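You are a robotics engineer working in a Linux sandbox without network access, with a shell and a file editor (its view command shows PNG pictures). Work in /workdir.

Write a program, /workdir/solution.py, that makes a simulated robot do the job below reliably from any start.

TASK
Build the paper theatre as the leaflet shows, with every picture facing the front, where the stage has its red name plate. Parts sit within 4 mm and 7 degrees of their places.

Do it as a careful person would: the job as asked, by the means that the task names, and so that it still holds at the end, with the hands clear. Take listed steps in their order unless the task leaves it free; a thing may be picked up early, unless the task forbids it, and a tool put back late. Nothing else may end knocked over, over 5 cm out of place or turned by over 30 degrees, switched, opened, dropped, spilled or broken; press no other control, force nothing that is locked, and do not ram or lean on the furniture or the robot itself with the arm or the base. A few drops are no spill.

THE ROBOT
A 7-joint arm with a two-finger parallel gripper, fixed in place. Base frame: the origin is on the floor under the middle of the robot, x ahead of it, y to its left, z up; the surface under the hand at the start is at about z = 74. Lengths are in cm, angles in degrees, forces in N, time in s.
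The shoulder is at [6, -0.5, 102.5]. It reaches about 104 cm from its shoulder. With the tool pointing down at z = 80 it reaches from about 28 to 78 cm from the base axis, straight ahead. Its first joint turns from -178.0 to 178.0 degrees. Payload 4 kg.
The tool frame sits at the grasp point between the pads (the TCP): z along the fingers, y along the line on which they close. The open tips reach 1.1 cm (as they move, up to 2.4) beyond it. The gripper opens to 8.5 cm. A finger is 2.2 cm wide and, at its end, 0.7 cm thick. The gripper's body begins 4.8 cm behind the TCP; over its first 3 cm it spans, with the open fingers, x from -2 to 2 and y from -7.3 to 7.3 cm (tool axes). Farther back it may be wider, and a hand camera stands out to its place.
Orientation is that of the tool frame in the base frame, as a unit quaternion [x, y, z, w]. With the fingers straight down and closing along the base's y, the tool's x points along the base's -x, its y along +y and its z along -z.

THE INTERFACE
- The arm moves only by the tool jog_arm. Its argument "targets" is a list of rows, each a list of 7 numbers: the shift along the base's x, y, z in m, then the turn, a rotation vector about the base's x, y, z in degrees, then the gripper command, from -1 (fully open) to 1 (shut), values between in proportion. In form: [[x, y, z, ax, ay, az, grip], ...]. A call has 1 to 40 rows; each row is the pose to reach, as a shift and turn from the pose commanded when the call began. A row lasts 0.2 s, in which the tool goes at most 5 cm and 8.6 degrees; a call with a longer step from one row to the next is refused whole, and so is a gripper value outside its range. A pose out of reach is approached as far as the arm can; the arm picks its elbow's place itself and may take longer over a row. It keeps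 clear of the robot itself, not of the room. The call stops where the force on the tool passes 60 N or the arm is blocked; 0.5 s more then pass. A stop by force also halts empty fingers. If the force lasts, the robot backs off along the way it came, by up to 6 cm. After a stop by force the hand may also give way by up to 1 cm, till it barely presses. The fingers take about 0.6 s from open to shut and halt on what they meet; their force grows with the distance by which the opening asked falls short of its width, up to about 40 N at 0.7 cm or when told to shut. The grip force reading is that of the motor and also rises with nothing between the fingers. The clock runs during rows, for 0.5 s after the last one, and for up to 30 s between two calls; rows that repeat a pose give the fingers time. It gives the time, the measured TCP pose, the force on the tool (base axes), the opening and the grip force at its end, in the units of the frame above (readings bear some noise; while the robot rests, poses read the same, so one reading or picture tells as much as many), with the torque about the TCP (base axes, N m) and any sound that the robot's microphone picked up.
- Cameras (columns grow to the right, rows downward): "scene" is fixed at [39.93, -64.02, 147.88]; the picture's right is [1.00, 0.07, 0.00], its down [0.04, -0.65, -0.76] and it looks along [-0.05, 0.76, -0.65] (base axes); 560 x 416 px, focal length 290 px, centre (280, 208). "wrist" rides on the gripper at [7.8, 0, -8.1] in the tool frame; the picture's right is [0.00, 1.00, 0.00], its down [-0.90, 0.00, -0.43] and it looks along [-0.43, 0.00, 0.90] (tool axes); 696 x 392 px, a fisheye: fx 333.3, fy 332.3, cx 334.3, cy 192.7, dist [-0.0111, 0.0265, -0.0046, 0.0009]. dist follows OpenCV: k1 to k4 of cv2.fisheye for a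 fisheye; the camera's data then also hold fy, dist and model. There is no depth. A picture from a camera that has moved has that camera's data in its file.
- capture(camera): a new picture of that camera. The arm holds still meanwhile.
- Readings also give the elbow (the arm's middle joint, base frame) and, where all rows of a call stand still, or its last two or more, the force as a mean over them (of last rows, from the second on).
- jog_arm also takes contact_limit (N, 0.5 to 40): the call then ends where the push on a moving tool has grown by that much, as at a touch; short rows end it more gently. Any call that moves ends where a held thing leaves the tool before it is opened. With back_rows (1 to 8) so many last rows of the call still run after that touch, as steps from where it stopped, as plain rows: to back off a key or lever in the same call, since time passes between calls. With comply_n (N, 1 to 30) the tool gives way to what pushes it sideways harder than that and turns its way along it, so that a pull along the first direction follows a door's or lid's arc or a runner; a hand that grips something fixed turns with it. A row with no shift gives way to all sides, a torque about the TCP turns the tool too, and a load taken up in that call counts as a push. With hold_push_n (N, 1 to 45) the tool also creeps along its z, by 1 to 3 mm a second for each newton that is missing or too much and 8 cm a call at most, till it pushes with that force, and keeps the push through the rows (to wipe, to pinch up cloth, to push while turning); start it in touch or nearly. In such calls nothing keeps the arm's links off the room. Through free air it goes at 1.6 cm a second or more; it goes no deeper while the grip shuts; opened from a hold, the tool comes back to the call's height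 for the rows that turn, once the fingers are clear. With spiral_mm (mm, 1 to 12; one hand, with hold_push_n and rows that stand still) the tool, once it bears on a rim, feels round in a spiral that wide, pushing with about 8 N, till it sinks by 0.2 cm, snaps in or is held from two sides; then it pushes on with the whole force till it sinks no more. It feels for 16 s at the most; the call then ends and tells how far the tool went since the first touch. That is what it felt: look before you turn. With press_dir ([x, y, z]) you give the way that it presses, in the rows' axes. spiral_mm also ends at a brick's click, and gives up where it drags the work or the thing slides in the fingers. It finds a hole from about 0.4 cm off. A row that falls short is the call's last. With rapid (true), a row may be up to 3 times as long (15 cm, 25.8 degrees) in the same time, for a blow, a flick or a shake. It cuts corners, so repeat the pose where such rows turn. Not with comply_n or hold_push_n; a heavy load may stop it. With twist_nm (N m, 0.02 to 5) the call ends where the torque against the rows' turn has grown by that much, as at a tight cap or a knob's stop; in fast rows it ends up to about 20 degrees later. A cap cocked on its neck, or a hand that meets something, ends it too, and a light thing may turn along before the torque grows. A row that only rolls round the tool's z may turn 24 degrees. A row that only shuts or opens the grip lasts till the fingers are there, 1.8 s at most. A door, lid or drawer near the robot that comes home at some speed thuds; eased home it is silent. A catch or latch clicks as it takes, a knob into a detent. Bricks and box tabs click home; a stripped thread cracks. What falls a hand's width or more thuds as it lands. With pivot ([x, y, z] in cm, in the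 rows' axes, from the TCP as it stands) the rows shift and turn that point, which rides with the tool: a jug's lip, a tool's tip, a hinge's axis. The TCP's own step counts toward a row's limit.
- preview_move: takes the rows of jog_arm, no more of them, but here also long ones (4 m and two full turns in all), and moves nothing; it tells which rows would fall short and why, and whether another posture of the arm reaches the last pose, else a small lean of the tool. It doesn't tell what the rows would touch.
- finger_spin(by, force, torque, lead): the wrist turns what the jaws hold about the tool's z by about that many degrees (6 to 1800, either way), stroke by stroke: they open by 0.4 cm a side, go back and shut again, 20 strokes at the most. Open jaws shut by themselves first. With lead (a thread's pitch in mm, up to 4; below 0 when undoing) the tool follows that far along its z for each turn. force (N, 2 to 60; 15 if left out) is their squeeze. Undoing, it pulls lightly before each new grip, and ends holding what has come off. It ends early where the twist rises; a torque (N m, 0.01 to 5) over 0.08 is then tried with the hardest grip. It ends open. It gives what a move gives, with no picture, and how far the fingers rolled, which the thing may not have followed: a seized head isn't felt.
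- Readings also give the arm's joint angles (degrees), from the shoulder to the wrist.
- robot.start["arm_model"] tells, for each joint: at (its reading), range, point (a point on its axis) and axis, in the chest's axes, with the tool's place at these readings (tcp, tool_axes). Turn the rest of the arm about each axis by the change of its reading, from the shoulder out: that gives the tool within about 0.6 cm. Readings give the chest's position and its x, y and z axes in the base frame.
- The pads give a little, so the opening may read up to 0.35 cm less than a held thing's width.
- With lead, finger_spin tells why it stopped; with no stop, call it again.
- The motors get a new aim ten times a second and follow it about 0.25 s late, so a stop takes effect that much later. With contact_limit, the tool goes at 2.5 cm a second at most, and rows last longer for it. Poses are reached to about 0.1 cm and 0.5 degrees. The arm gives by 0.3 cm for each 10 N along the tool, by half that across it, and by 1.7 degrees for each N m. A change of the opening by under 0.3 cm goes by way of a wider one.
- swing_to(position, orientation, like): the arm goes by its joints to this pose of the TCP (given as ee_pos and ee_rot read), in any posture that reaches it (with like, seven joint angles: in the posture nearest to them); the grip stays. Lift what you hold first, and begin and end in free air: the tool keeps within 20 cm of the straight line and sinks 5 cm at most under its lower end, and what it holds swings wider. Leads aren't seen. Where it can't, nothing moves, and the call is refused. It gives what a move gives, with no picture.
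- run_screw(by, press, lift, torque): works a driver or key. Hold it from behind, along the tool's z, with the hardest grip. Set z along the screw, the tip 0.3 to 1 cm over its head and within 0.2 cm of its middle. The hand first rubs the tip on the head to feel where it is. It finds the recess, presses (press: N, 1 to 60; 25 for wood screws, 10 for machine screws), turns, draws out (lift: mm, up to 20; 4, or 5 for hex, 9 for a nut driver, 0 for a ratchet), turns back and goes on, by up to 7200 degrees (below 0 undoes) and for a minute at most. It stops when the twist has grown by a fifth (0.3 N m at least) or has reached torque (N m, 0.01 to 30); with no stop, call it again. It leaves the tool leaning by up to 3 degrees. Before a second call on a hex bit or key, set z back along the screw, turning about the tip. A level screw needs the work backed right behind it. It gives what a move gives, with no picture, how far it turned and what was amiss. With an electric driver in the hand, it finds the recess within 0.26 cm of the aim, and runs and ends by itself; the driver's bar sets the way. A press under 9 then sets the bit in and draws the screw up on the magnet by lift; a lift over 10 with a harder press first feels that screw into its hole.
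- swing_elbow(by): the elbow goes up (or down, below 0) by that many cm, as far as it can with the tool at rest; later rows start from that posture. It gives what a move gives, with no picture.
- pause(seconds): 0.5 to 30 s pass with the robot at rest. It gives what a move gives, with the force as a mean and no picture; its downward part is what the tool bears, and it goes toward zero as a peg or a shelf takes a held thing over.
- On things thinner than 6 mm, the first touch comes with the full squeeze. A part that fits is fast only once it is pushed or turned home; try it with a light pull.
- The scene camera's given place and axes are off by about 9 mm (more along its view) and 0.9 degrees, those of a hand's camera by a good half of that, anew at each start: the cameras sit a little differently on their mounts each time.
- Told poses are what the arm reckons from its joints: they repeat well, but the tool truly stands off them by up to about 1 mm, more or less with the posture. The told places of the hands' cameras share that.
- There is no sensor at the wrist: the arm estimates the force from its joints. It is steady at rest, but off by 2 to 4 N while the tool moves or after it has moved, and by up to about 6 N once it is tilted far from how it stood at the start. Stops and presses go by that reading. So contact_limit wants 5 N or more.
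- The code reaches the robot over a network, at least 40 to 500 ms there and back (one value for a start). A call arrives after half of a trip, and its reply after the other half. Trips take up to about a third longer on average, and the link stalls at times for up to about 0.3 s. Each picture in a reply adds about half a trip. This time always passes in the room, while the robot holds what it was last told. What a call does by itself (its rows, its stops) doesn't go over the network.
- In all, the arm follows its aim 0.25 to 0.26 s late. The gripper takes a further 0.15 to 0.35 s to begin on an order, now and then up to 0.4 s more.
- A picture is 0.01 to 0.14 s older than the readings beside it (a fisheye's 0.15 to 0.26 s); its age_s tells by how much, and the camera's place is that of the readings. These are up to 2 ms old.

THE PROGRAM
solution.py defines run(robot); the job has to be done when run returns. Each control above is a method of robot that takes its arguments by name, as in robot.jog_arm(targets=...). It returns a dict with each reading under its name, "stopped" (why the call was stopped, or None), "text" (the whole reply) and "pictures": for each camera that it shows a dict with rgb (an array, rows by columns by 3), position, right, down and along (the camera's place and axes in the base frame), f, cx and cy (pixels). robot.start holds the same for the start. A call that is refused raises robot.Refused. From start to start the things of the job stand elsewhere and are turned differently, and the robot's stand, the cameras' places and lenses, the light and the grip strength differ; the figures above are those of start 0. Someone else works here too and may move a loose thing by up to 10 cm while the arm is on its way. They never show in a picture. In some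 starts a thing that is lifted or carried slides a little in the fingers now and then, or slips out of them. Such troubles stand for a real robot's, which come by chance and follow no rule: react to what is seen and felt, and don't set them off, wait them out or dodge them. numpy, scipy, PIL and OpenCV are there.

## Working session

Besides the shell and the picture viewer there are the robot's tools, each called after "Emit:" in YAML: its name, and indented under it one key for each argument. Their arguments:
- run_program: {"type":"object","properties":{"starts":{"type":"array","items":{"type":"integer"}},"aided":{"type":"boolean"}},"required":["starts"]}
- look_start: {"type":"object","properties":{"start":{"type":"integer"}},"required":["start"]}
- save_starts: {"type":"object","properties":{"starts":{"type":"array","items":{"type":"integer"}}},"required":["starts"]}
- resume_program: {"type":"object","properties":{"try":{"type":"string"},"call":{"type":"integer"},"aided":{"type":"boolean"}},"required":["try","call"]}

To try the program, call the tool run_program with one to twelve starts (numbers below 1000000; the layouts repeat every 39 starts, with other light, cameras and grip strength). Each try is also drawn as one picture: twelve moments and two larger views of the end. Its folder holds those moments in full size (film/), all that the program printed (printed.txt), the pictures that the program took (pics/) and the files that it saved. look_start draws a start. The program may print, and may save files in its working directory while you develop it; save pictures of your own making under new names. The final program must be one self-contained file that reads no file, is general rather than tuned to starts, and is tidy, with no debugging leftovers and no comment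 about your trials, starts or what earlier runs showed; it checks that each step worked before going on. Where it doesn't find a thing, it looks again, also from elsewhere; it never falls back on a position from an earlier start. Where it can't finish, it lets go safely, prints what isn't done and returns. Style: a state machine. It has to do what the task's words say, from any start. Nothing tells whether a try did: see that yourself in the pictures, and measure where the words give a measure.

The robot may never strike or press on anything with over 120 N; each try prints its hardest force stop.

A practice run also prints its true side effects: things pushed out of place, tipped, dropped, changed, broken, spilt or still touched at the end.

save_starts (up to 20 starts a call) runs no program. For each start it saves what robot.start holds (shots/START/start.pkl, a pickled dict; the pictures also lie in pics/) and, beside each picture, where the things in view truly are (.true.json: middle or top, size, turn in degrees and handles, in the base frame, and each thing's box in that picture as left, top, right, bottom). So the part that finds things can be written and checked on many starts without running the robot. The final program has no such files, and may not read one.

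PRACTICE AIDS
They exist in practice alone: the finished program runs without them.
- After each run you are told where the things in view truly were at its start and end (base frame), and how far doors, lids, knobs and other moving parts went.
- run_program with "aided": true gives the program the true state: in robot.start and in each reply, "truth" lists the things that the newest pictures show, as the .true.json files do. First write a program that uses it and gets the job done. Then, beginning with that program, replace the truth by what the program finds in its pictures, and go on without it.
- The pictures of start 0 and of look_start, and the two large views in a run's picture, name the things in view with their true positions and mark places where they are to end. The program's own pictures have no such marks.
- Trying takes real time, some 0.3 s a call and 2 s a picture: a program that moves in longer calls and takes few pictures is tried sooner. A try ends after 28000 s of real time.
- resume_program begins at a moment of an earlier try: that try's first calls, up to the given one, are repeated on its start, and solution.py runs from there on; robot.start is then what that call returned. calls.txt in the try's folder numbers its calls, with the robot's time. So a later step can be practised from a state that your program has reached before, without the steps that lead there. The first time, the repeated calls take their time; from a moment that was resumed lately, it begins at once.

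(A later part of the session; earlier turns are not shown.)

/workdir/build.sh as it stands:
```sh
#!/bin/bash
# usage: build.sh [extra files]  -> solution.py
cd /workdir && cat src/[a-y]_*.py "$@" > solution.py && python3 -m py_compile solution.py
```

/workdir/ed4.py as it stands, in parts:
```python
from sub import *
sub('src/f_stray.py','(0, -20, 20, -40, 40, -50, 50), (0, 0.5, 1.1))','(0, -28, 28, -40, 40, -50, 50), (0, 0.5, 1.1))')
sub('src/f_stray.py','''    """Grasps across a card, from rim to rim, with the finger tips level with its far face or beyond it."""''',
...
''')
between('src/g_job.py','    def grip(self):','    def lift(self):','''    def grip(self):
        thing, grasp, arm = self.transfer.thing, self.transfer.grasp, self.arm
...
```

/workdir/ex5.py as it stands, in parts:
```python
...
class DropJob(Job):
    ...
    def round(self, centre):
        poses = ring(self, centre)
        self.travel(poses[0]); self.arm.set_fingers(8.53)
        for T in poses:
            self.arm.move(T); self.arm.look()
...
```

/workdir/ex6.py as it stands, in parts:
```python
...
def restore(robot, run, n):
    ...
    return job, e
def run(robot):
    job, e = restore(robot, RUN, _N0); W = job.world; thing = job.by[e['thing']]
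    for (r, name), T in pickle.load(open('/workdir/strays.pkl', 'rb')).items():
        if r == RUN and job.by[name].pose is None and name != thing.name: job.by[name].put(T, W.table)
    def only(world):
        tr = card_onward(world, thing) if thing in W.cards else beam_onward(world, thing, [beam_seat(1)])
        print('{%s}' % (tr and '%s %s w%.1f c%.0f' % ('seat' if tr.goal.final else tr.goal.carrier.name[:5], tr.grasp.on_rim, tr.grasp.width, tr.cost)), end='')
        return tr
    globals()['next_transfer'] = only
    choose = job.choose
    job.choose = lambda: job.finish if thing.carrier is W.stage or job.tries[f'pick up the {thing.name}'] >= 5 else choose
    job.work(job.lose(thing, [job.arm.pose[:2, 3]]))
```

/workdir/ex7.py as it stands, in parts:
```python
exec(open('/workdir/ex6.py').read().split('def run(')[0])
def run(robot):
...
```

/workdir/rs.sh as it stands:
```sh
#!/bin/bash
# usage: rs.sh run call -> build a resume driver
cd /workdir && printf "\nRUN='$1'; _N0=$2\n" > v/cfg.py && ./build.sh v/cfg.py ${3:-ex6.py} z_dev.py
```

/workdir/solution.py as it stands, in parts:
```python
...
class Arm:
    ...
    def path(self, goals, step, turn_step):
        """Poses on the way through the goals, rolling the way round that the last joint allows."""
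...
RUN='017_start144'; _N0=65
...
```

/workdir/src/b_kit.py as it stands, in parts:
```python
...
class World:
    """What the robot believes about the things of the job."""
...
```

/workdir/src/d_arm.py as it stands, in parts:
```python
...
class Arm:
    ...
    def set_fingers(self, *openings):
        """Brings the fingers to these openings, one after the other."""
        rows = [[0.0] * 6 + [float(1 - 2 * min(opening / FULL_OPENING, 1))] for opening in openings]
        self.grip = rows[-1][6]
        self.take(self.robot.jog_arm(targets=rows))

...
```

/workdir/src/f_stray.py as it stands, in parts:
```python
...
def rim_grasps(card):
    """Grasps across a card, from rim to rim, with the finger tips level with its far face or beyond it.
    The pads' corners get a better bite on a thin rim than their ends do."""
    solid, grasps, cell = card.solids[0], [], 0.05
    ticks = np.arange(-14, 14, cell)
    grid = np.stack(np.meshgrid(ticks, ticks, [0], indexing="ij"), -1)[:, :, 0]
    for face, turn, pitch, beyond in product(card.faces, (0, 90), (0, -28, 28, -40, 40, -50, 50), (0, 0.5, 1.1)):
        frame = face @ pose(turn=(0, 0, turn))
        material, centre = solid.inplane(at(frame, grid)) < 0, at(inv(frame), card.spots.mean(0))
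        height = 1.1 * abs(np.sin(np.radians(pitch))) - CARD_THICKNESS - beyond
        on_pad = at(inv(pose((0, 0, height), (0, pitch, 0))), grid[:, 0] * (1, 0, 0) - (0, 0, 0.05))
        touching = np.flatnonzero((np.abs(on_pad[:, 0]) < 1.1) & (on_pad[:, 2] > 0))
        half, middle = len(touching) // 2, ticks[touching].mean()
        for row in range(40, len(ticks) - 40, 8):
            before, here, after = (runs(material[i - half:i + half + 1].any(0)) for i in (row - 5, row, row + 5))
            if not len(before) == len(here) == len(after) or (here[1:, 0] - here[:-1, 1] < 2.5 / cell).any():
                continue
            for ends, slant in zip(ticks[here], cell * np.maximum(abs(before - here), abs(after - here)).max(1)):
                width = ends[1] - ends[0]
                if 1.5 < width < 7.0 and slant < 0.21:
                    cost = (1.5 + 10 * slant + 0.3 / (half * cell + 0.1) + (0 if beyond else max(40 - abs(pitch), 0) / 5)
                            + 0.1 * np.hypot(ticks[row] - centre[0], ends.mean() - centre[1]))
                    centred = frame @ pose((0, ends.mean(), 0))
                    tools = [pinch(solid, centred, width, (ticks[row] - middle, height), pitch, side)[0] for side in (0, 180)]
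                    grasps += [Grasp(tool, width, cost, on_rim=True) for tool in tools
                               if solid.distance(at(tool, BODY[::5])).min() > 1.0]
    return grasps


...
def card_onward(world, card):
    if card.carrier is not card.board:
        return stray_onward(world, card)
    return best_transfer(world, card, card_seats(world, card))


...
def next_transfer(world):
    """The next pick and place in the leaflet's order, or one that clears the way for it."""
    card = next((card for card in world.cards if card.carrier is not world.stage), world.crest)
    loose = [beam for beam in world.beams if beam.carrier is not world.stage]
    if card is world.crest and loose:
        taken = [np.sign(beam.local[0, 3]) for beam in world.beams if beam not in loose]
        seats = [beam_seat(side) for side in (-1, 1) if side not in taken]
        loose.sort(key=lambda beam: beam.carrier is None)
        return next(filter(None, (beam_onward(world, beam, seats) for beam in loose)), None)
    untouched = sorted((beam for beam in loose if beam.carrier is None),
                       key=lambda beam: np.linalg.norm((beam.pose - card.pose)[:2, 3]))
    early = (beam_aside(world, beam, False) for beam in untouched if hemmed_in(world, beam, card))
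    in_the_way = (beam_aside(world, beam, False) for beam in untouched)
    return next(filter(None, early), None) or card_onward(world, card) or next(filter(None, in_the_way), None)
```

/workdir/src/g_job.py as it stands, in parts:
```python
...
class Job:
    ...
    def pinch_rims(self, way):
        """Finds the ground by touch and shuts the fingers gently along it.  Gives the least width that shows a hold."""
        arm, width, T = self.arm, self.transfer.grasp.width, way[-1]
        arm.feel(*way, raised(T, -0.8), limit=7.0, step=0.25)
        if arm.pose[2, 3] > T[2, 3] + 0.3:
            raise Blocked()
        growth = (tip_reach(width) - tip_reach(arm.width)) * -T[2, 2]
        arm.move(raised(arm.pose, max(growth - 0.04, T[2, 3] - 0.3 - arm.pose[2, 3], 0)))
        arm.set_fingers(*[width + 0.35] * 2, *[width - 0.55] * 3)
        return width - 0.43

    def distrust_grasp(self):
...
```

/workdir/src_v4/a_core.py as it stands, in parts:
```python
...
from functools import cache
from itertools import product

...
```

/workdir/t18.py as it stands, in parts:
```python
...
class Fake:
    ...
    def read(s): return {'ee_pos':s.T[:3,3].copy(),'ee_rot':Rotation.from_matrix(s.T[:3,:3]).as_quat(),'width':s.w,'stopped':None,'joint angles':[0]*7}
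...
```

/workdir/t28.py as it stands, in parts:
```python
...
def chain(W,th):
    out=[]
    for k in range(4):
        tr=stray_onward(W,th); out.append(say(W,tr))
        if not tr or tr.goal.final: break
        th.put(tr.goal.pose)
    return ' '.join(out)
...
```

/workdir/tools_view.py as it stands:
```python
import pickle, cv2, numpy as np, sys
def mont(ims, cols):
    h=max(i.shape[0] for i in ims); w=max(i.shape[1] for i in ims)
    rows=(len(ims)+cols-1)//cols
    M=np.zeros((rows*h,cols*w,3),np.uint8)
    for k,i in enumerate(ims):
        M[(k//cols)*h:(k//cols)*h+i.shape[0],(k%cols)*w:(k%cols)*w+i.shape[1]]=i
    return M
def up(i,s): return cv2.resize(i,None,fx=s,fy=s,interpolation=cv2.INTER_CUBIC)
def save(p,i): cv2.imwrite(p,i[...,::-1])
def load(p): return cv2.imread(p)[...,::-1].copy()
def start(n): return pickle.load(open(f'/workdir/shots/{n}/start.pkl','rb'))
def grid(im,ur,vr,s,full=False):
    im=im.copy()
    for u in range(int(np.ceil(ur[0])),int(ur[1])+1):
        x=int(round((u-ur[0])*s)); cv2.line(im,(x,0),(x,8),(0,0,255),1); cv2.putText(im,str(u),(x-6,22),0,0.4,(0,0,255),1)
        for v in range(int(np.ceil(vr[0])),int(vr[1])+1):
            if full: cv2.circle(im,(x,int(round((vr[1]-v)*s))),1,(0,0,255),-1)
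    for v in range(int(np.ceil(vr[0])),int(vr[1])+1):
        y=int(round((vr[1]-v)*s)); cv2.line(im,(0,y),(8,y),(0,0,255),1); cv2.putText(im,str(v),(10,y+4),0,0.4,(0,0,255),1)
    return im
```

```bash
cd /workdir; cat drops.py | head -30; cat t32.py
```

```text
# deliberate drop cases: list of (run, name, captures, truth)
from t20 import *
def cases(pattern='017_*'):
    out=[]
    for d in sorted(glob.glob('/workdir/runs/'+pattern)):
        run=os.path.basename(d); L,C=runlog(run); cur=None
        for e in C:
            if e['tag']=='round':
                if cur is None: cur=[]; out.append([run,e['thing'],cur])
                cur.append(e)
            else: cur=None
    for c in out:
        run,name,caps=c; W=cap_world(caps[0]); th=W.by[name]
        tn=RN.get(name) or ('roof beam' if 'beam' in name else name.split()[1]+' wing')
        ts={tuple(t['centre']):t for e in caps for t in e['truth'] if t['name']==tn}
        known=[at(o.pose,(o.solids[0].low+o.solids[0].high)/2) for o in W.things if o.pose is not None and o is not th and o.name.split()[-1]==name.split()[-1]]
        known+=[np.array(p[3]['centre']) for p in out if len(p)>3 and p[0]==run and p[3] and p[3]['name']==tn]
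        ts=[t for t in ts.values() if all(np.linalg.norm(k-t['centre'])>1.5 for k in known)]
        c.append(ts[0] if ts else None)
    return out
if __name__=='__main__':
    ims=[]
    for i,(run,name,caps,t) in enumerate(cases(sys.argv[1])):
        print(i,run[4:],name,t and (t['centre'],t['tilt']),len(caps))
        if not t or t['centre'][2]<70: continue
        V=[cap_view(e) for e in caps]; v=min(V,key=lambda v:np.linalg.norm(v.project(np.array(t['centre']))-(334,140)))
        u=v.project(np.array(t['centre'])); im=cv2.getRectSubPix(np.clip(v.rgb,0,255).astype(np.uint8),(170,150),tuple(map(float,u)))
        ims.append(label(up(im,1.6),'%d %s'%(i,name)))
    save('v/a.png',mont(ims,6))
# calls lo..hi of a run, with belief vs truth at looks; saves pictures of the looks to v/a.png
from t20 import *
run,lo,hi=sys.argv[1],int(sys.argv[2]),int(sys.argv[3]); L,C=runlog(run); ims=[]
for e in L:
    if not lo<=e['n']<=hi: continue
    s=e['state']
    if e['call']=='capture':
        W=cap_world(e); th=W.by.get(e['thing'] or e['lost'][0]); v=cap_view(e)
        t,c=true_of(e,th) if th.pose is not None else (None,None)
        print(e['n'],e['tag'],'look',t and ((np.array(t['centre'])-c).round(2).tolist(),'tilt',t['tilt'],round(np.degrees(np.arccos(th.pose[2,2]))),'yaw',t['yaw'],round(yaw_of(th.pose))))
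        if e['tag']!='search' or len(sys.argv)>4:
            im=draw(v,[(th.outline,th.pose,W.hiders(th)(th.pose))] if th.pose is not None else [],1); ims.append(label(im[:,130:560],'%d %s'%(e['n'],e['tag'])))
    elif e['tag']!='search': print(e['n'],e['tag'],len(e['kw'].get('targets',[])),s['ee_pos'],'w',s['width'],'g',s['grip_force'],'F',s['ft_force'],(s['stopped'] or '')[:30])
if ims: save('v/a.png',mont(ims[:12],4 if len(ims)>3 else len(ims)))
```

```bash
cd /workdir; export OMP_NUM_THREADS=1 OPENBLAS_NUM_THREADS=1; cp -r src src_v5
python3 - <<'E'
import re
p='src/f_stray.py'; s=open(p).read()
s=s.replace("if 1.5 < width < 7.0 and slant < 0.21:","if 1.5 < width < 7.0 and slant < 0.11:")
s=s.replace("cost = (1.5 + 10 * slant +","cost = (1.5 + 20 * slant +")
open(p,'w').write(s)
p='src/g_job.py'; s=open(p).read()
s=s.replace("""        arm.set_fingers(*[width + 0.35] * 2, *[width - 0.55] * 3)
        return width - 0.43
""","""        arm.set_fingers(width + 0.35, width + 0.35)
        for opening in (width - 0.45, width - 0.77, width - 1.09):
            arm.set_fingers(*[opening] * 3)
            if arm.width > opening + 0.1:
                break
        return opening + 0.06
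""")
open(p,'w').write(s)
E
cat > t33.py <<'E'
from dev import *
W=World()
for c in W.cards:
    g=rim_grasps(c)
    from collections import Counter
    print(c.name,len(g),sorted(Counter(round(x.width,1) for x in g).items()))
E
timeout 300 python3 t33.py | cut -c1-250
python3 - <<'E'
import pickle,glob
for d in sorted(glob.glob('/workdir/runs/02[0-2]_*')):
    L=pickle.load(open(d+'/log.pkl','rb'))
    for e in L:
        t=e.get('kw',{}).get('targets')
        if t and len(t)==5 and not any(t[0][:6]): print(d[-12:],e['n'],round(4.265*(1-t[-1][6]),2),e['state']['width'],e['state']['grip_force'])
E
```

```text
fountain 1748 [(np.float64(2.5), 168), (np.float64(2.8), 16), (np.float64(3.0), 24), (np.float64(3.1), 40), (np.float64(3.2), 12), (np.float64(3.3), 32), (np.float64(3.4), 24), (np.float64(3.5), 60), (np.float64(3.6), 60), (np.float64(3.7), 76), (np.
armchair 1668 [(np.float64(2.5), 168), (np.float64(3.1), 84), (np.float64(3.6), 84), (np.float64(3.7), 168), (np.float64(3.8), 24), (np.float64(3.9), 16), (np.float64(4.0), 48), (np.float64(4.1), 132), (np.float64(4.2), 380), (np.float64(6.4), 168), 
flower urn 1580 [(np.float64(2.4), 24), (np.float64(2.5), 168), (np.float64(2.6), 24), (np.float64(2.7), 16), (np.float64(2.8), 8), (np.float64(3.3), 12), (np.float64(3.4), 16), (np.float64(3.5), 416), (np.float64(3.6), 92), (np.float64(3.7), 360), (
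footlights 1816 [(np.float64(2.4), 316), (np.float64(3.0), 32), (np.float64(3.7), 24), (np.float64(3.8), 1444)]
dancer 1080 [(np.float64(1.8), 24), (np.float64(2.2), 8), (np.float64(2.4), 200), (np.float64(2.5), 168), (np.float64(3.5), 356), (np.float64(3.7), 324)]
backdrop 0 []
left tree 1692 [(np.float64(2.1), 48), (np.float64(2.9), 32), (np.float64(3.0), 72), (np.float64(3.3), 150), (np.float64(3.9), 24), (np.float64(4.0), 112), (np.float64(4.1), 180), (np.float64(4.3), 48), (np.float64(4.4), 124), (np.float64(4.5), 358),
right tree 1708 [(np.float64(2.1), 48), (np.float64(2.9), 8), (np.float64(3.0), 84), (np.float64(3.3), 150), (np.float64(3.9), 24), (np.float64(4.0), 112), (np.float64(4.1), 192), (np.float64(4.3), 32), (np.float64(4.4), 156), (np.float64(4.5), 358),
left column 2086 [(np.float64(3.3), 1302), (np.float64(3.9), 502), (np.float64(4.1), 282)]
right column 2086 [(np.float64(3.3), 1302), (np.float64(3.9), 502), (np.float64(4.1), 282)]
arch 3448 [(np.float64(2.2), 876), (np.float64(2.3), 324), (np.float64(3.1), 2248)]
crest 3000 [(np.float64(1.6), 40), (np.float64(1.7), 148), (np.float64(1.8), 176), (np.float64(1.9), 148), (np.float64(2.0), 16), (np.float64(2.7), 44), (np.float64(2.8), 172), (np.float64(2.9), 148), (np.float64(3.0), 172), (np.float64(3.1), 148), (
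021_start144 87 3.85 4.04 5.5
021_start144 100 3.85 3.88 1.0
021_start144 112 3.85 3.88 0.8
021_start144 124 6.15 6.32 5.2
021_start144 137 3.85 3.76 3.7
021_start144 148 3.85 4.08 5.2
021_start144 159 3.85 3.88 2.8
021_start144 171 6.15 6.36 6.7
021_start144 184 6.15 6.4 7.7
021_start144 198 6.1 6.24 6.6
021_start144 210 3.7 4.08 11.2
021_start144 224 3.7 3.68 0.1
021_start144 236 3.7 3.68 0.1
021_start144 249 5.95 6.24 7.6
021_start144 262 5.95 6.24 8.7
021_start144 275 6.0 6.4 11.9
021_start144 288 3.7 3.76 0.7
021_start144 301 3.7 3.8 2.9
021_start144 313 3.7 3.84 3.9
021_start144 325 3.7 4.04 11.1
021_start144 339 3.2 3.4 6.0
021_start144 352 3.2 3.44 6.3
021_start144 366 3.55 4.08 18.3
021_start144 380 5.75 5.8 2.4
021_start144 391 3.55 4.04 15.5
021_start144 404 3.55 4.08 18.9
021_start144 418 5.8 6.2 12.6
021_start144 432 5.8 6.24 15.0
021_start144 445 3.55 3.72 6.0
021_start144 457 3.55 3.52 0.8
021_start144 470 3.55 3.44 2.9
021_start144 482 3.35 3.96 22.5
021_start144 495 3.45 4.04 23.2
021_start144 508 3.35 3.96 22.6
022_start144 87 5.9 6.4 14.4
022_start144 122 2.1 2.08 1.3
022_start144 146 2.5 2.52 1.1
022_start144 170 3.6 4.08 15.2
022_start144 196 3.1 3.44 11.2
```

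```bash
cd /workdir; sed -i 's/if arm.width > opening + 0.1:/if arm.width > opening + 0.15:/; s/return opening + 0.06/return opening + 0.08/' src/g_job.py; ls runs | tail -12; ./rs.sh 017_start123 86
```

```text
016_start98
017_start120
017_start123
017_start126
017_start130
017_start135
017_start144
018_start144
019_start144
020_start144
021_start144
022_start144
```

Emit:
resume_program:
  try: "017_start123"
  call: 86
  aided: true

```text
start 123: the program ran to its end; ended at 458 s after 131 calls; force stops 0; side effects: none; picture: runs/023_start123/film.png
truly, at the start (base frame, cm): theatre stage middle [58.0, -1.0, 75.3], turned -95.0 degrees; fountain figure middle [47.5, 26.0, 78.2], turned -90.0 degrees; armchair figure middle [47.5, 32.4, 78.0], turned -90.0 degrees; flower urn figure middle [53.5, 26.1, 78.0], turned -90.0 degrees; dancer figure middle [53.5, 32.4, 78.7], turned -90.0 degrees; footlight strip middle [59.5, 29.2, 76.7], turned -90.0 degrees; garden backdrop middle [66.1, -26.0, 81.2], turned -90.0 degrees; tree wing middle [52.6, -20.9, 81.0], turned -90.0 degrees; tree wing middle [52.6, -31.1, 81.0], turned -90.0 degrees; column wing middle [45.8, -20.3, 81.0], turned -90.0 degrees; column wing middle [45.8, -31.7, 81.0], turned -90.0 degrees; stage arch middle [59.2, -26.0, 81.2], turned -90.0 degrees; roof beam middle [65.8, 50.3, 75.1], turned 59.0 degrees; roof beam middle [42.5, 5.1, 75.1], turned 29.0 degrees; roof crest middle [66.0, 25.0, 77.2], turned -90.0 degrees; figure board middle [56.0, 25.0, 74.9], turned -90.0 degrees
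truly, at the end (base frame, cm): theatre stage middle [58.0, -1.0, 75.3], turned -95.0 degrees; fountain figure middle [62.2, -1.5, 78.7], turned -95.0 degrees; armchair figure middle [59.7, 1.5, 78.4], turned -95.0 degrees; flower urn figure middle [59.2, -3.8, 78.4], turned -95.0 degrees; dancer figure middle [53.5, 32.4, 78.7], turned -90.0 degrees; footlight strip middle [59.5, 29.2, 76.7], turned -90.0 degrees; garden backdrop middle [66.1, -26.0, 81.2], turned -90.0 degrees; tree wing middle [52.6, -20.9, 81.0], turned -90.0 degrees; tree wing middle [52.6, -31.1, 81.0], turned -90.0 degrees; column wing middle [45.8, -20.3, 81.0], turned -90.0 degrees; column wing middle [45.8, -31.7, 81.0], turned -90.0 degrees; stage arch middle [59.2, -26.0, 81.2], turned -90.0 degrees; roof beam middle [65.8, 50.3, 75.1], turned 59.0 degrees; roof beam middle [42.5, 5.1, 75.1], turned 29.0 degrees; roof crest middle [66.0, 25.0, 77.2], turned -90.0 degrees; scenery board middle [56.0, -26.0, 74.9], turned -90.0 degrees
{table True w6.4 c27}<123 release>search flower ur>{figur True w3.7 c13}<164 release>search flower ur>{seat False w0.2 c0}<200 release>search flower ur>The theatre is built.
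clock 458.3 cpu 75 calls 131
```

```bash
cd /workdir; cat > auto.py <<'E'

import pickle, glob, os
def _which(robot, pattern):
    best = (1e9,)
    for d in glob.glob('/workdir/runs/' + pattern):
        if not os.path.exists(d + '/log.pkl'): continue
        for e in pickle.load(open(d + '/log.pkl', 'rb')):
            s = e['state']
            gap = abs(s['clock'] - robot.start['clock']) / 30 + np.abs(np.array(s['ee_pos']) - robot.start['ee_pos']).sum()
            if e['call'] != 'capture' and gap < best[0]: best = (gap, os.path.basename(d), e['n'])
    return best[1:]
E
python3 - <<'E'
s=open('/workdir/ex6.py').read()
s=s.replace("def run(robot):\n    job, e = restore(robot, RUN, _N0)","def run(robot):\n    RUN, robot.n = _which(robot, '017_*')\n    job, e = restore(robot, RUN, robot.n)")
open('/workdir/ex6.py','w').write(s)
E
./build.sh auto.py ex6.py z_dev.py; grep -n "_which" solution.py; sed -n 168,172p runs/017_start123/calls.txt | cut -c1-100
```

```text
2229:def _which(robot, pattern):
2250:    RUN, robot.n = _which(robot, '017_*')
168 305.5 s jog_arm
169 307.5 s jog_arm
170 308.9 s jog_arm
171 309.1 s capture
172 312.1 s jog_arm
```

Emit:
resume_program:
  try: "017_start123"
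  call: 170
  aided: true

```text
start 123: the program ran to its end; ended at 687 s after 149 calls; force stops 0; side effects: none; picture: runs/024_start123/film.png
truly, at the start (base frame, cm): theatre stage middle [58.0, -1.0, 75.3], turned -95.0 degrees; fountain figure middle [47.5, 26.0, 78.2], turned -90.0 degrees; armchair figure middle [47.5, 32.4, 78.0], turned -90.0 degrees; flower urn figure middle [53.5, 26.1, 78.0], turned -90.0 degrees; dancer figure middle [53.5, 32.4, 78.7], turned -90.0 degrees; footlight strip middle [59.5, 29.2, 76.7], turned -90.0 degrees; garden backdrop middle [66.1, -26.0, 81.2], turned -90.0 degrees; tree wing middle [52.6, -20.9, 81.0], turned -90.0 degrees; tree wing middle [52.6, -31.1, 81.0], turned -90.0 degrees; column wing middle [45.8, -20.3, 81.0], turned -90.0 degrees; column wing middle [45.8, -31.7, 81.0], turned -90.0 degrees; stage arch middle [59.2, -26.0, 81.2], turned -90.0 degrees; roof beam middle [65.8, 50.3, 75.1], turned 59.0 degrees; roof beam middle [42.5, 5.1, 75.1], turned 29.0 degrees; roof crest middle [66.0, 25.0, 77.2], turned -90.0 degrees; figure board middle [56.0, 25.0, 74.9], turned -90.0 degrees
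truly, at the end (base frame, cm): theatre stage middle [58.0, -1.0, 75.3], turned -95.0 degrees; fountain figure middle [62.2, -1.5, 78.7], turned -95.0 degrees; armchair figure middle [59.7, 1.5, 78.4], turned -95.0 degrees; flower urn figure middle [56.0, -3.4, 76.7], turned -95.0 degrees; dancer figure middle [56.5, -0.7, 79.3], turned -95.0 degrees; footlight strip middle [50.9, -0.4, 77.1], turned -95.0 degrees; garden backdrop middle [65.0, -1.6, 81.6], turned -95.0 degrees; tree wing middle [56.8, -19.6, 75.5], turned -170.0 degrees; tree wing middle [52.6, -31.1, 81.0], turned -90.0 degrees; column wing middle [45.8, -20.3, 81.0], turned -90.0 degrees; column wing middle [45.8, -31.7, 81.0], turned -90.0 degrees; stage arch middle [59.6, -26.0, 81.2], turned -90.0 degrees; roof beam middle [65.8, 50.3, 75.1], turned 59.0 degrees; roof beam middle [42.5, 5.1, 75.1], turned 29.0 degrees; roof crest middle [66.0, 25.0, 77.2], turned -90.0 degrees; figure board middle [56.0, 25.0, 74.9], turned -90.0 degrees
{None}{None}{None}Stopped: could not find room for the hand at the next part. Not in place: flower urn, left tree, right tree, left column, right column, arch, crest, first beam, second beam.
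clock 686.9 cpu 136 calls 149
```

Emit:
resume_program:
  try: "017_start123"
  call: 258
  aided: true

```text
start 123: the program ran to its end; ended at 482 s after 14 calls; force stops 0; side effects: pt column l on the floor; picture: runs/025_start123/film.png
truly, at the start (base frame, cm): theatre stage middle [58.0, -1.0, 75.3], turned -95.0 degrees; fountain figure middle [47.5, 26.0, 78.2], turned -90.0 degrees; armchair figure middle [47.5, 32.4, 78.0], turned -90.0 degrees; flower urn figure middle [53.5, 26.1, 78.0], turned -90.0 degrees; dancer figure middle [53.5, 32.4, 78.7], turned -90.0 degrees; footlight strip middle [59.5, 29.2, 76.7], turned -90.0 degrees; garden backdrop middle [66.1, -26.0, 81.2], turned -90.0 degrees; tree wing middle [52.6, -20.9, 81.0], turned -90.0 degrees; tree wing middle [52.6, -31.1, 81.0], turned -90.0 degrees; column wing middle [45.8, -20.3, 81.0], turned -90.0 degrees; column wing middle [45.8, -31.7, 81.0], turned -90.0 degrees; stage arch middle [59.2, -26.0, 81.2], turned -90.0 degrees; roof beam middle [65.8, 50.3, 75.1], turned 59.0 degrees; roof beam middle [42.5, 5.1, 75.1], turned 29.0 degrees; roof crest middle [66.0, 25.0, 77.2], turned -90.0 degrees; figure board middle [56.0, 25.0, 74.9], turned -90.0 degrees
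truly, at the end (base frame, cm): theatre stage middle [58.0, -1.0, 75.3], turned -95.0 degrees; fountain figure middle [62.2, -1.5, 78.7], turned -95.0 degrees; armchair figure middle [59.7, 1.5, 78.4], turned -95.0 degrees; flower urn figure middle [56.0, -3.4, 76.7], turned -95.0 degrees; dancer figure middle [56.5, -0.7, 79.3], turned -95.0 degrees; footlight strip middle [50.9, -0.4, 77.1], turned -95.0 degrees; garden backdrop middle [65.0, -1.6, 81.6], turned -95.0 degrees; tree wing middle [55.9, -19.6, 75.4], turned -172.0 degrees; tree wing middle [61.6, -8.2, 81.4], turned -95.0 degrees; column wing middle [58.8, -8.5, 81.4], turned -95.0 degrees; stage arch middle [55.8, -25.9, 76.1], turned -90.0 degrees; roof beam middle [65.8, 50.3, 75.1], turned 59.0 degrees; roof beam middle [42.5, 5.1, 75.1], turned 29.0 degrees; roof crest middle [66.0, 25.0, 77.2], turned -90.0 degrees; scenery board middle [56.0, -26.0, 74.9], turned -90.0 degrees; leaflet middle [84.1, -3.5, 87.3], turned -96.0 degrees
{None} "solution.py", line 2108, in lose
    places = list(places) or [middle_of(thing)]
                              ~~~~~~~~~^^^^^^^
  File "solution.py", line 1707, in middle_of
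    return at(thing.pose @ thing.solids[0].place, thing.solids[0].corners).mean(0)[:2]
              ~~~~~~~~~~~^~~~~~~~~~~~~~~~~~~~~~~
ValueError: matmul: Input operand 0 does not have enough dimensions (has 0, gufunc core with signature (n?,k),(k,m?)->(n?,m?) requires 1)

clock 481.0 cpu 62 calls 14
```

Emit:
resume_program:
  try: "017_start126"
  call: 106
  aided: true

```text
start 126: the program ran to its end; ended at 388 s after 92 calls; force stops 0; side effects: none; picture: runs/026_start126/film.png
truly, at the start (base frame, cm): theatre stage middle [50.8, 16.6, 75.3], turned 5.0 degrees; fountain figure middle [42.0, 44.2, 78.2], turned -83.0 degrees; armchair figure middle [41.3, 50.6, 78.0], turned -83.0 degrees; flower urn figure middle [48.0, 45.0, 78.0], turned -83.0 degrees; dancer figure middle [47.3, 51.3, 78.7], turned -83.0 degrees; footlight strip middle [53.6, 48.8, 76.7], turned -83.0 degrees; garden backdrop middle [59.0, -8.1, 81.2], turned -85.0 degrees; tree wing middle [45.2, -4.1, 81.0], turned -85.0 degrees; tree wing middle [46.0, -14.2, 81.0], turned -85.0 degrees; column wing middle [38.3, -4.0, 81.0], turned -85.0 degrees; column wing middle [39.2, -15.4, 81.0], turned -85.0 degrees; stage arch middle [52.1, -8.6, 81.2], turned -85.0 degrees; roof beam middle [51.3, 36.7, 75.9], turned -64.0 degrees; roof beam middle [56.4, 52.4, 75.9], turned 12.0 degrees; roof crest middle [60.5, 45.4, 77.2], turned -83.0 degrees; figure board middle [50.6, 44.2, 74.9], turned -83.0 degrees
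truly, at the end (base frame, cm): theatre stage middle [48.5, 15.2, 75.3], turned -4.0 degrees; fountain figure middle [48.8, 19.4, 78.7], turned -4.0 degrees; armchair figure middle [46.0, 16.8, 78.4], turned -4.0 degrees; flower urn figure middle [51.2, 16.5, 78.4], turned -4.0 degrees; dancer figure middle [47.2, 51.3, 78.7], turned -83.0 degrees; footlight strip middle [48.0, 8.1, 77.1], turned -4.0 degrees; garden backdrop middle [59.0, -8.1, 81.2], turned -85.0 degrees; tree wing middle [45.2, -4.1, 81.0], turned -85.0 degrees; tree wing middle [46.0, -14.2, 81.0], turned -85.0 degrees; column wing middle [38.3, -4.0, 81.0], turned -85.0 degrees; column wing middle [39.2, -15.4, 81.0], turned -85.0 degrees; stage arch middle [52.1, -8.6, 81.2], turned -85.0 degrees; roof beam middle [51.3, 36.7, 75.9], turned -64.0 degrees; roof beam middle [56.3, 52.4, 75.9], turned 12.0 degrees; roof crest middle [60.5, 45.4, 77.2], turned -83.0 degrees; scenery board middle [48.9, -8.9, 74.9], turned -85.0 degrees
{stage True w3.8 c20}<145 release>search footlight>{seat False w0.2 c14}<182 release>search footlight>The theatre is built.
clock 388.4 cpu 59 calls 92
```

Emit:
resume_program:
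  try: "017_start130"
  call: 46
  aided: true

```text
start 130: the program ran to its end; ended at 237 s after 52 calls; force stops 0; side effects: none; picture: runs/027_start130/film.png
truly, at the start (base frame, cm): theatre stage middle [51.7, -0.3, 75.3], turned -19.0 degrees; fountain figure middle [47.5, 26.0, 78.2], turned -90.0 degrees; armchair figure middle [47.5, 32.4, 78.0], turned -90.0 degrees; flower urn figure middle [53.5, 26.0, 78.0], turned -90.0 degrees; dancer figure middle [53.5, 32.4, 78.7], turned -90.0 degrees; footlight strip middle [59.5, 29.2, 76.7], turned -90.0 degrees; garden backdrop middle [65.1, -26.1, 81.2], turned -90.0 degrees; tree wing middle [51.7, -20.9, 81.0], turned -90.0 degrees; tree wing middle [51.7, -31.1, 81.0], turned -90.0 degrees; column wing middle [44.9, -20.3, 81.0], turned -90.0 degrees; column wing middle [44.9, -31.7, 81.0], turned -90.0 degrees; stage arch middle [58.3, -26.1, 81.2], turned -90.0 degrees; roof beam middle [70.1, 27.9, 75.1], turned -179.0 degrees; roof beam middle [46.7, 20.2, 75.9], turned 95.0 degrees; roof crest middle [66.0, 25.0, 77.2], turned -90.0 degrees; figure board middle [56.0, 25.0, 74.9], turned -90.0 degrees
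truly, at the end (base frame, cm): theatre stage middle [51.7, -0.3, 75.3], turned -19.0 degrees; fountain figure middle [53.1, 3.7, 78.7], turned -20.0 degrees; armchair figure middle [47.6, 32.4, 78.0], turned -90.0 degrees; flower urn figure middle [53.6, 26.0, 78.0], turned -90.0 degrees; dancer figure middle [53.6, 32.4, 78.7], turned -90.0 degrees; footlight strip middle [59.6, 29.2, 76.7], turned -90.0 degrees; garden backdrop middle [65.1, -26.1, 81.2], turned -90.0 degrees; tree wing middle [51.7, -20.9, 81.0], turned -90.0 degrees; tree wing middle [51.7, -31.1, 81.0], turned -90.0 degrees; column wing middle [44.9, -20.3, 81.0], turned -90.0 degrees; column wing middle [44.9, -31.7, 81.0], turned -90.0 degrees; stage arch middle [58.3, -26.1, 81.2], turned -90.0 degrees; roof beam middle [70.1, 27.9, 75.1], turned -179.0 degrees; roof beam middle [46.7, 20.2, 75.9], turned 94.0 degrees; roof crest middle [66.1, 25.0, 77.2], turned -90.0 degrees
{seat False w0.2 c4}<82 release>search fountain>The theatre is built.
clock 237.1 cpu 39 calls 52
```

```bash
cd /workdir; export OMP_NUM_THREADS=1 OPENBLAS_NUM_THREADS=1; cat t28.py; cat dev.py | head -70
```

```text
from t26 import *
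def say(W,tr):
    if not tr: return 'NONE'
    g=tr.grasp; G=tr.goal; tip=at(g.tool,(0,0,2.3)); lean=lambda T:np.linalg.norm(lean_and_yaw(T)[0])
    kind='seat' if G.final else 'flat' if not G.depth else ('up' if G.pose[2,2]>.9 else 'side')+'@'+G.carrier.name[:5]
    return '[%s c%.0f %s w%.1f tip(%.1f %.1f %.1f) lean %.0f>%.0f op+%.1f]'%(kind,tr.cost,'rim' if g.on_rim else 'face',g.width,*tip,lean(tr.thing.pose@g.entry),lean(G.pose@g.tool),tr.pick_opening-g.width)
def chain(W,th):
    out=[]
    for k in range(4):
        tr=stray_onward(W,th); out.append(say(W,tr))
        if not tr or tr.goal.final: break
        th.put(tr.goal.pose)
    return ' '.join(out)
if __name__=='__main__':
  for i in pick:
    run,name,caps,t=CS[i]
    if (run,name) not in prev or 'beam' in name: continue
    W=cap_world(caps[0]); th=W.by[name]; th.put(prev[run,name]); t0=time.process_time()
    print(i,name,chain(W,th),'cpu %.0f'%(time.process_time()-t0),flush=True)
import glob, time, json, os
for _f in sorted(glob.glob('/workdir/src/[a-y]_*.py')): exec(compile(open(_f).read(),_f,'exec'))
from tools_view import *
np.set_printoptions(precision=3,suppress=True,linewidth=200)
def view_of(p,state,mount):
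    T=pose(state['ee_pos']); T[:3,:3]=told_tool_axes(p); return View(p,T,state['width'],mount)
def draw(view,items,s=2):
    im=up(np.clip(view.rgb,0,255).astype(np.uint8),s)
    for edges,T,solids in items:
        tr=Trace(view,edges,T,solids,2)
        if not len(tr.uv): continue
        o,c=tr.peaks()
        for uv,oo,cc in zip(tr.uv,o,c):
            cv2.circle(im,tuple(int(round(x)) for x in (uv+.5)*s-.5),1,(0,255,0) if abs(oo)<1 and cc>.4 else (255,0,255),-1)
    return im
def truth_of(n):
    T={}
    for c in ('scene','wrist'):
        for t in json.load(open(f'/workdir/shots/{n%39}/pics/000_{c}.true.json'))['things']: T[(t['name'],tuple(t['centre']))]=t
    return list(T.values())
def dataset(n,run='011'):
    L=pickle.load(open(f'/workdir/runs/{run}_start{n}/log.pkl','rb')); mount=told_mount()
    V=[view_of(r['pictures']['wrist'],r['state'],mount) for r in L]
    for v,r in zip(V,L): v.tag=r['tag']
    T={}
    for r in L:
        for t in r['truth'] or []: T[t['name'] if 'beam' not in t['name'] and 'wing' not in t['name'] else (t['name'],round(t['centre'][0]),round(t['centre'][1]))]=t
    return V,T,mount
DS=(2,4,5,8,15,19,20,22,25,28,35,49)
def beam_truth(t):
    return flat(*t['centre'],t['yaw']+90)
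NAMES={'fountain figure':'fountain','armchair figure':'armchair','flower urn figure':'flower urn','dancer figure':'dancer','footlight strip':'footlights','garden backdrop':'backdrop','stage arch':'arch','roof crest':'crest'}
_G={}
def true_world(n):
    W=World(); T=truth_of(n)
    for t in T:
        if t['name']=='theatre stage': W.stage.put(flat(*t['centre'][:2],74,t['yaw']))
        if t['name'] in NAMES:
            c=W.card[NAMES[t['name']]]
            if c.board.pose is None: c.board.put(flat(*t['centre'][:2],74.8,t['yaw'])@inv(c.rack))
    for b,t in zip(W.beams,[t for t in T if t['name']=='roof beam']):
        b.put(beam_truth(t)@pose(turn=(t['tilt'] if t['tilt']>60 else 0,0,0)))
    for b,T in zip(W.beams,pickle.load(open('/workdir/beams.pkl','rb')).get(n%39,())): b.put(T)
    W.leaflet.put(W.stage.pose@pose((0,0,-200)))
    for c in W.cards+W.beams:
        if c.name not in _G: _G[c.name]=(face_grasps if c in W.cards else beam_grasps)(c)
        c.grasps=_G[c.name]
    return W
def describe(tr):
    if not tr: return 'NONE'
    g=tr.grasp.tool; tip=at(g,(0,0,2.4))
    return ('skew ' if len(tr.grasp.slacks)==1 else '')+'%s c%.1f tip(%.1f %.1f %.1f) dir%s op%.1f/%.1f'%(tr.thing.name,tr.cost,*tip,np.round(g[:3,2],1).tolist(),tr.pick_opening,tr.release_opening)
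def plan_image(W,title='',S=5.0,extra=()):
    im=np.full((int(120*S),int(85*S),3),255,np.uint8)
    P=lambda p:(int((p[0]-10)*S),int((75-p[1])*S))
    for r in (50,60,70): cv2.circle(im,P(SHOULDER),int(r*S),(200,200,255),1)
    for th in W.things:
        if th.pose is None or th.pose[2,3]<0: continue
        for s,T in th.placed_solids():
            c=at(T,list(product(*zip(s.low,s.high)))); h=cv2.convexHull(np.array([P(p) for p in c]))
            cv2.polylines(im,[h],True,(200,0,0) if th in W.beams else (0,120,0) if th in W.cards else (0,0,0),1)
        if th in W.beams: cv2.putText(im,th.name[0]+posture(th.pose)[0],P(at(th.pose,(-7,0,0))),0,.4,(200,0,0),1)
    cv2.circle(im,P(at(W.stage.pose,(0,-8.4,0))),3,(255,0,0),-1)
    cv2.putText(im,title,(5,20),0,.7,(0,0,0),2)
    return im
class Rec: pass
def runlog(run):
    d=glob.glob(f'/workdir/runs/{run}*')[0]; L=pickle.load(open(d+'/log.pkl','rb'))
    pics=sorted(glob.glob(d+'/pics/*.png')); pics=[p for p in pics if not os.path.basename(p).startswith('000')]
    caps=[e for e in L if e['call']=='capture']
```

View /workdir/runs/025_start123/film.png

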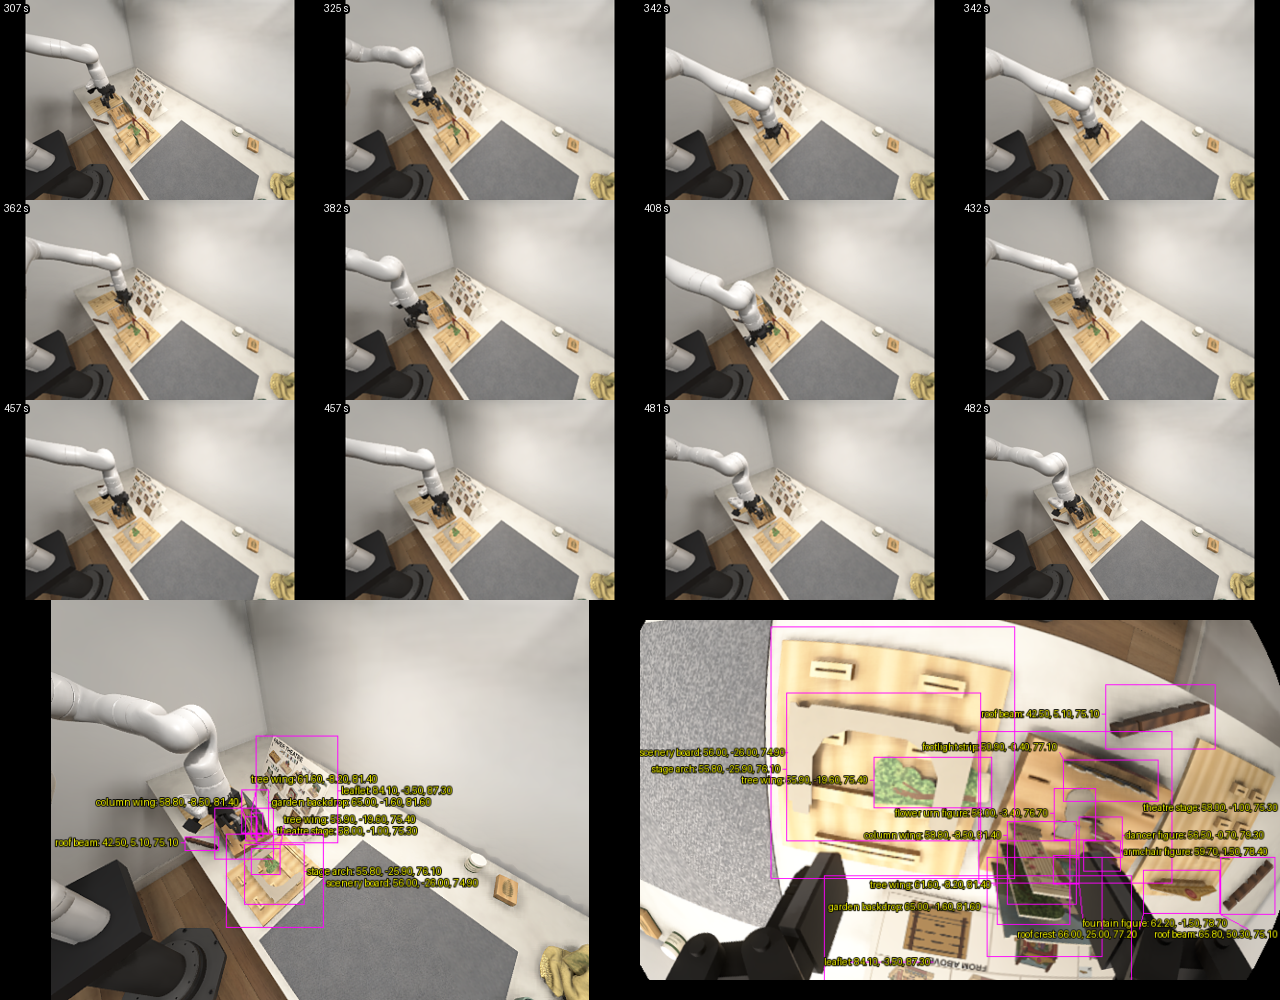

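```bash
cd /workdir; python3 - <<'E'
p='src/f_stray.py'; s=open(p).read()
s=s.replace("""    card = next((card for card in world.cards if card.carrier is not world.stage), world.crest)
    loose =""","""    card, *later = [card for card in world.cards[:-1] if card.carrier is not world.stage] or [world.crest]
    loose =""")
s=s.replace("""    return next(filter(None, early), None) or card_onward(world, card) or next(filter(None, in_the_way), None)
""","""    out_of_turn = (card_onward(world, other) for other in later)
    return next(filter(None, early), None) or card_onward(world, card) or next(filter(None, chain(in_the_way, out_of_turn)), None)
""")
open(p,'w').write(s)
p='src/a_core.py'; s=open(p).read()
s=s.replace("from itertools import product","from itertools import chain, product")
open(p,'w').write(s)
E
./build.sh z_dev.py
```

```text
(no output)
```

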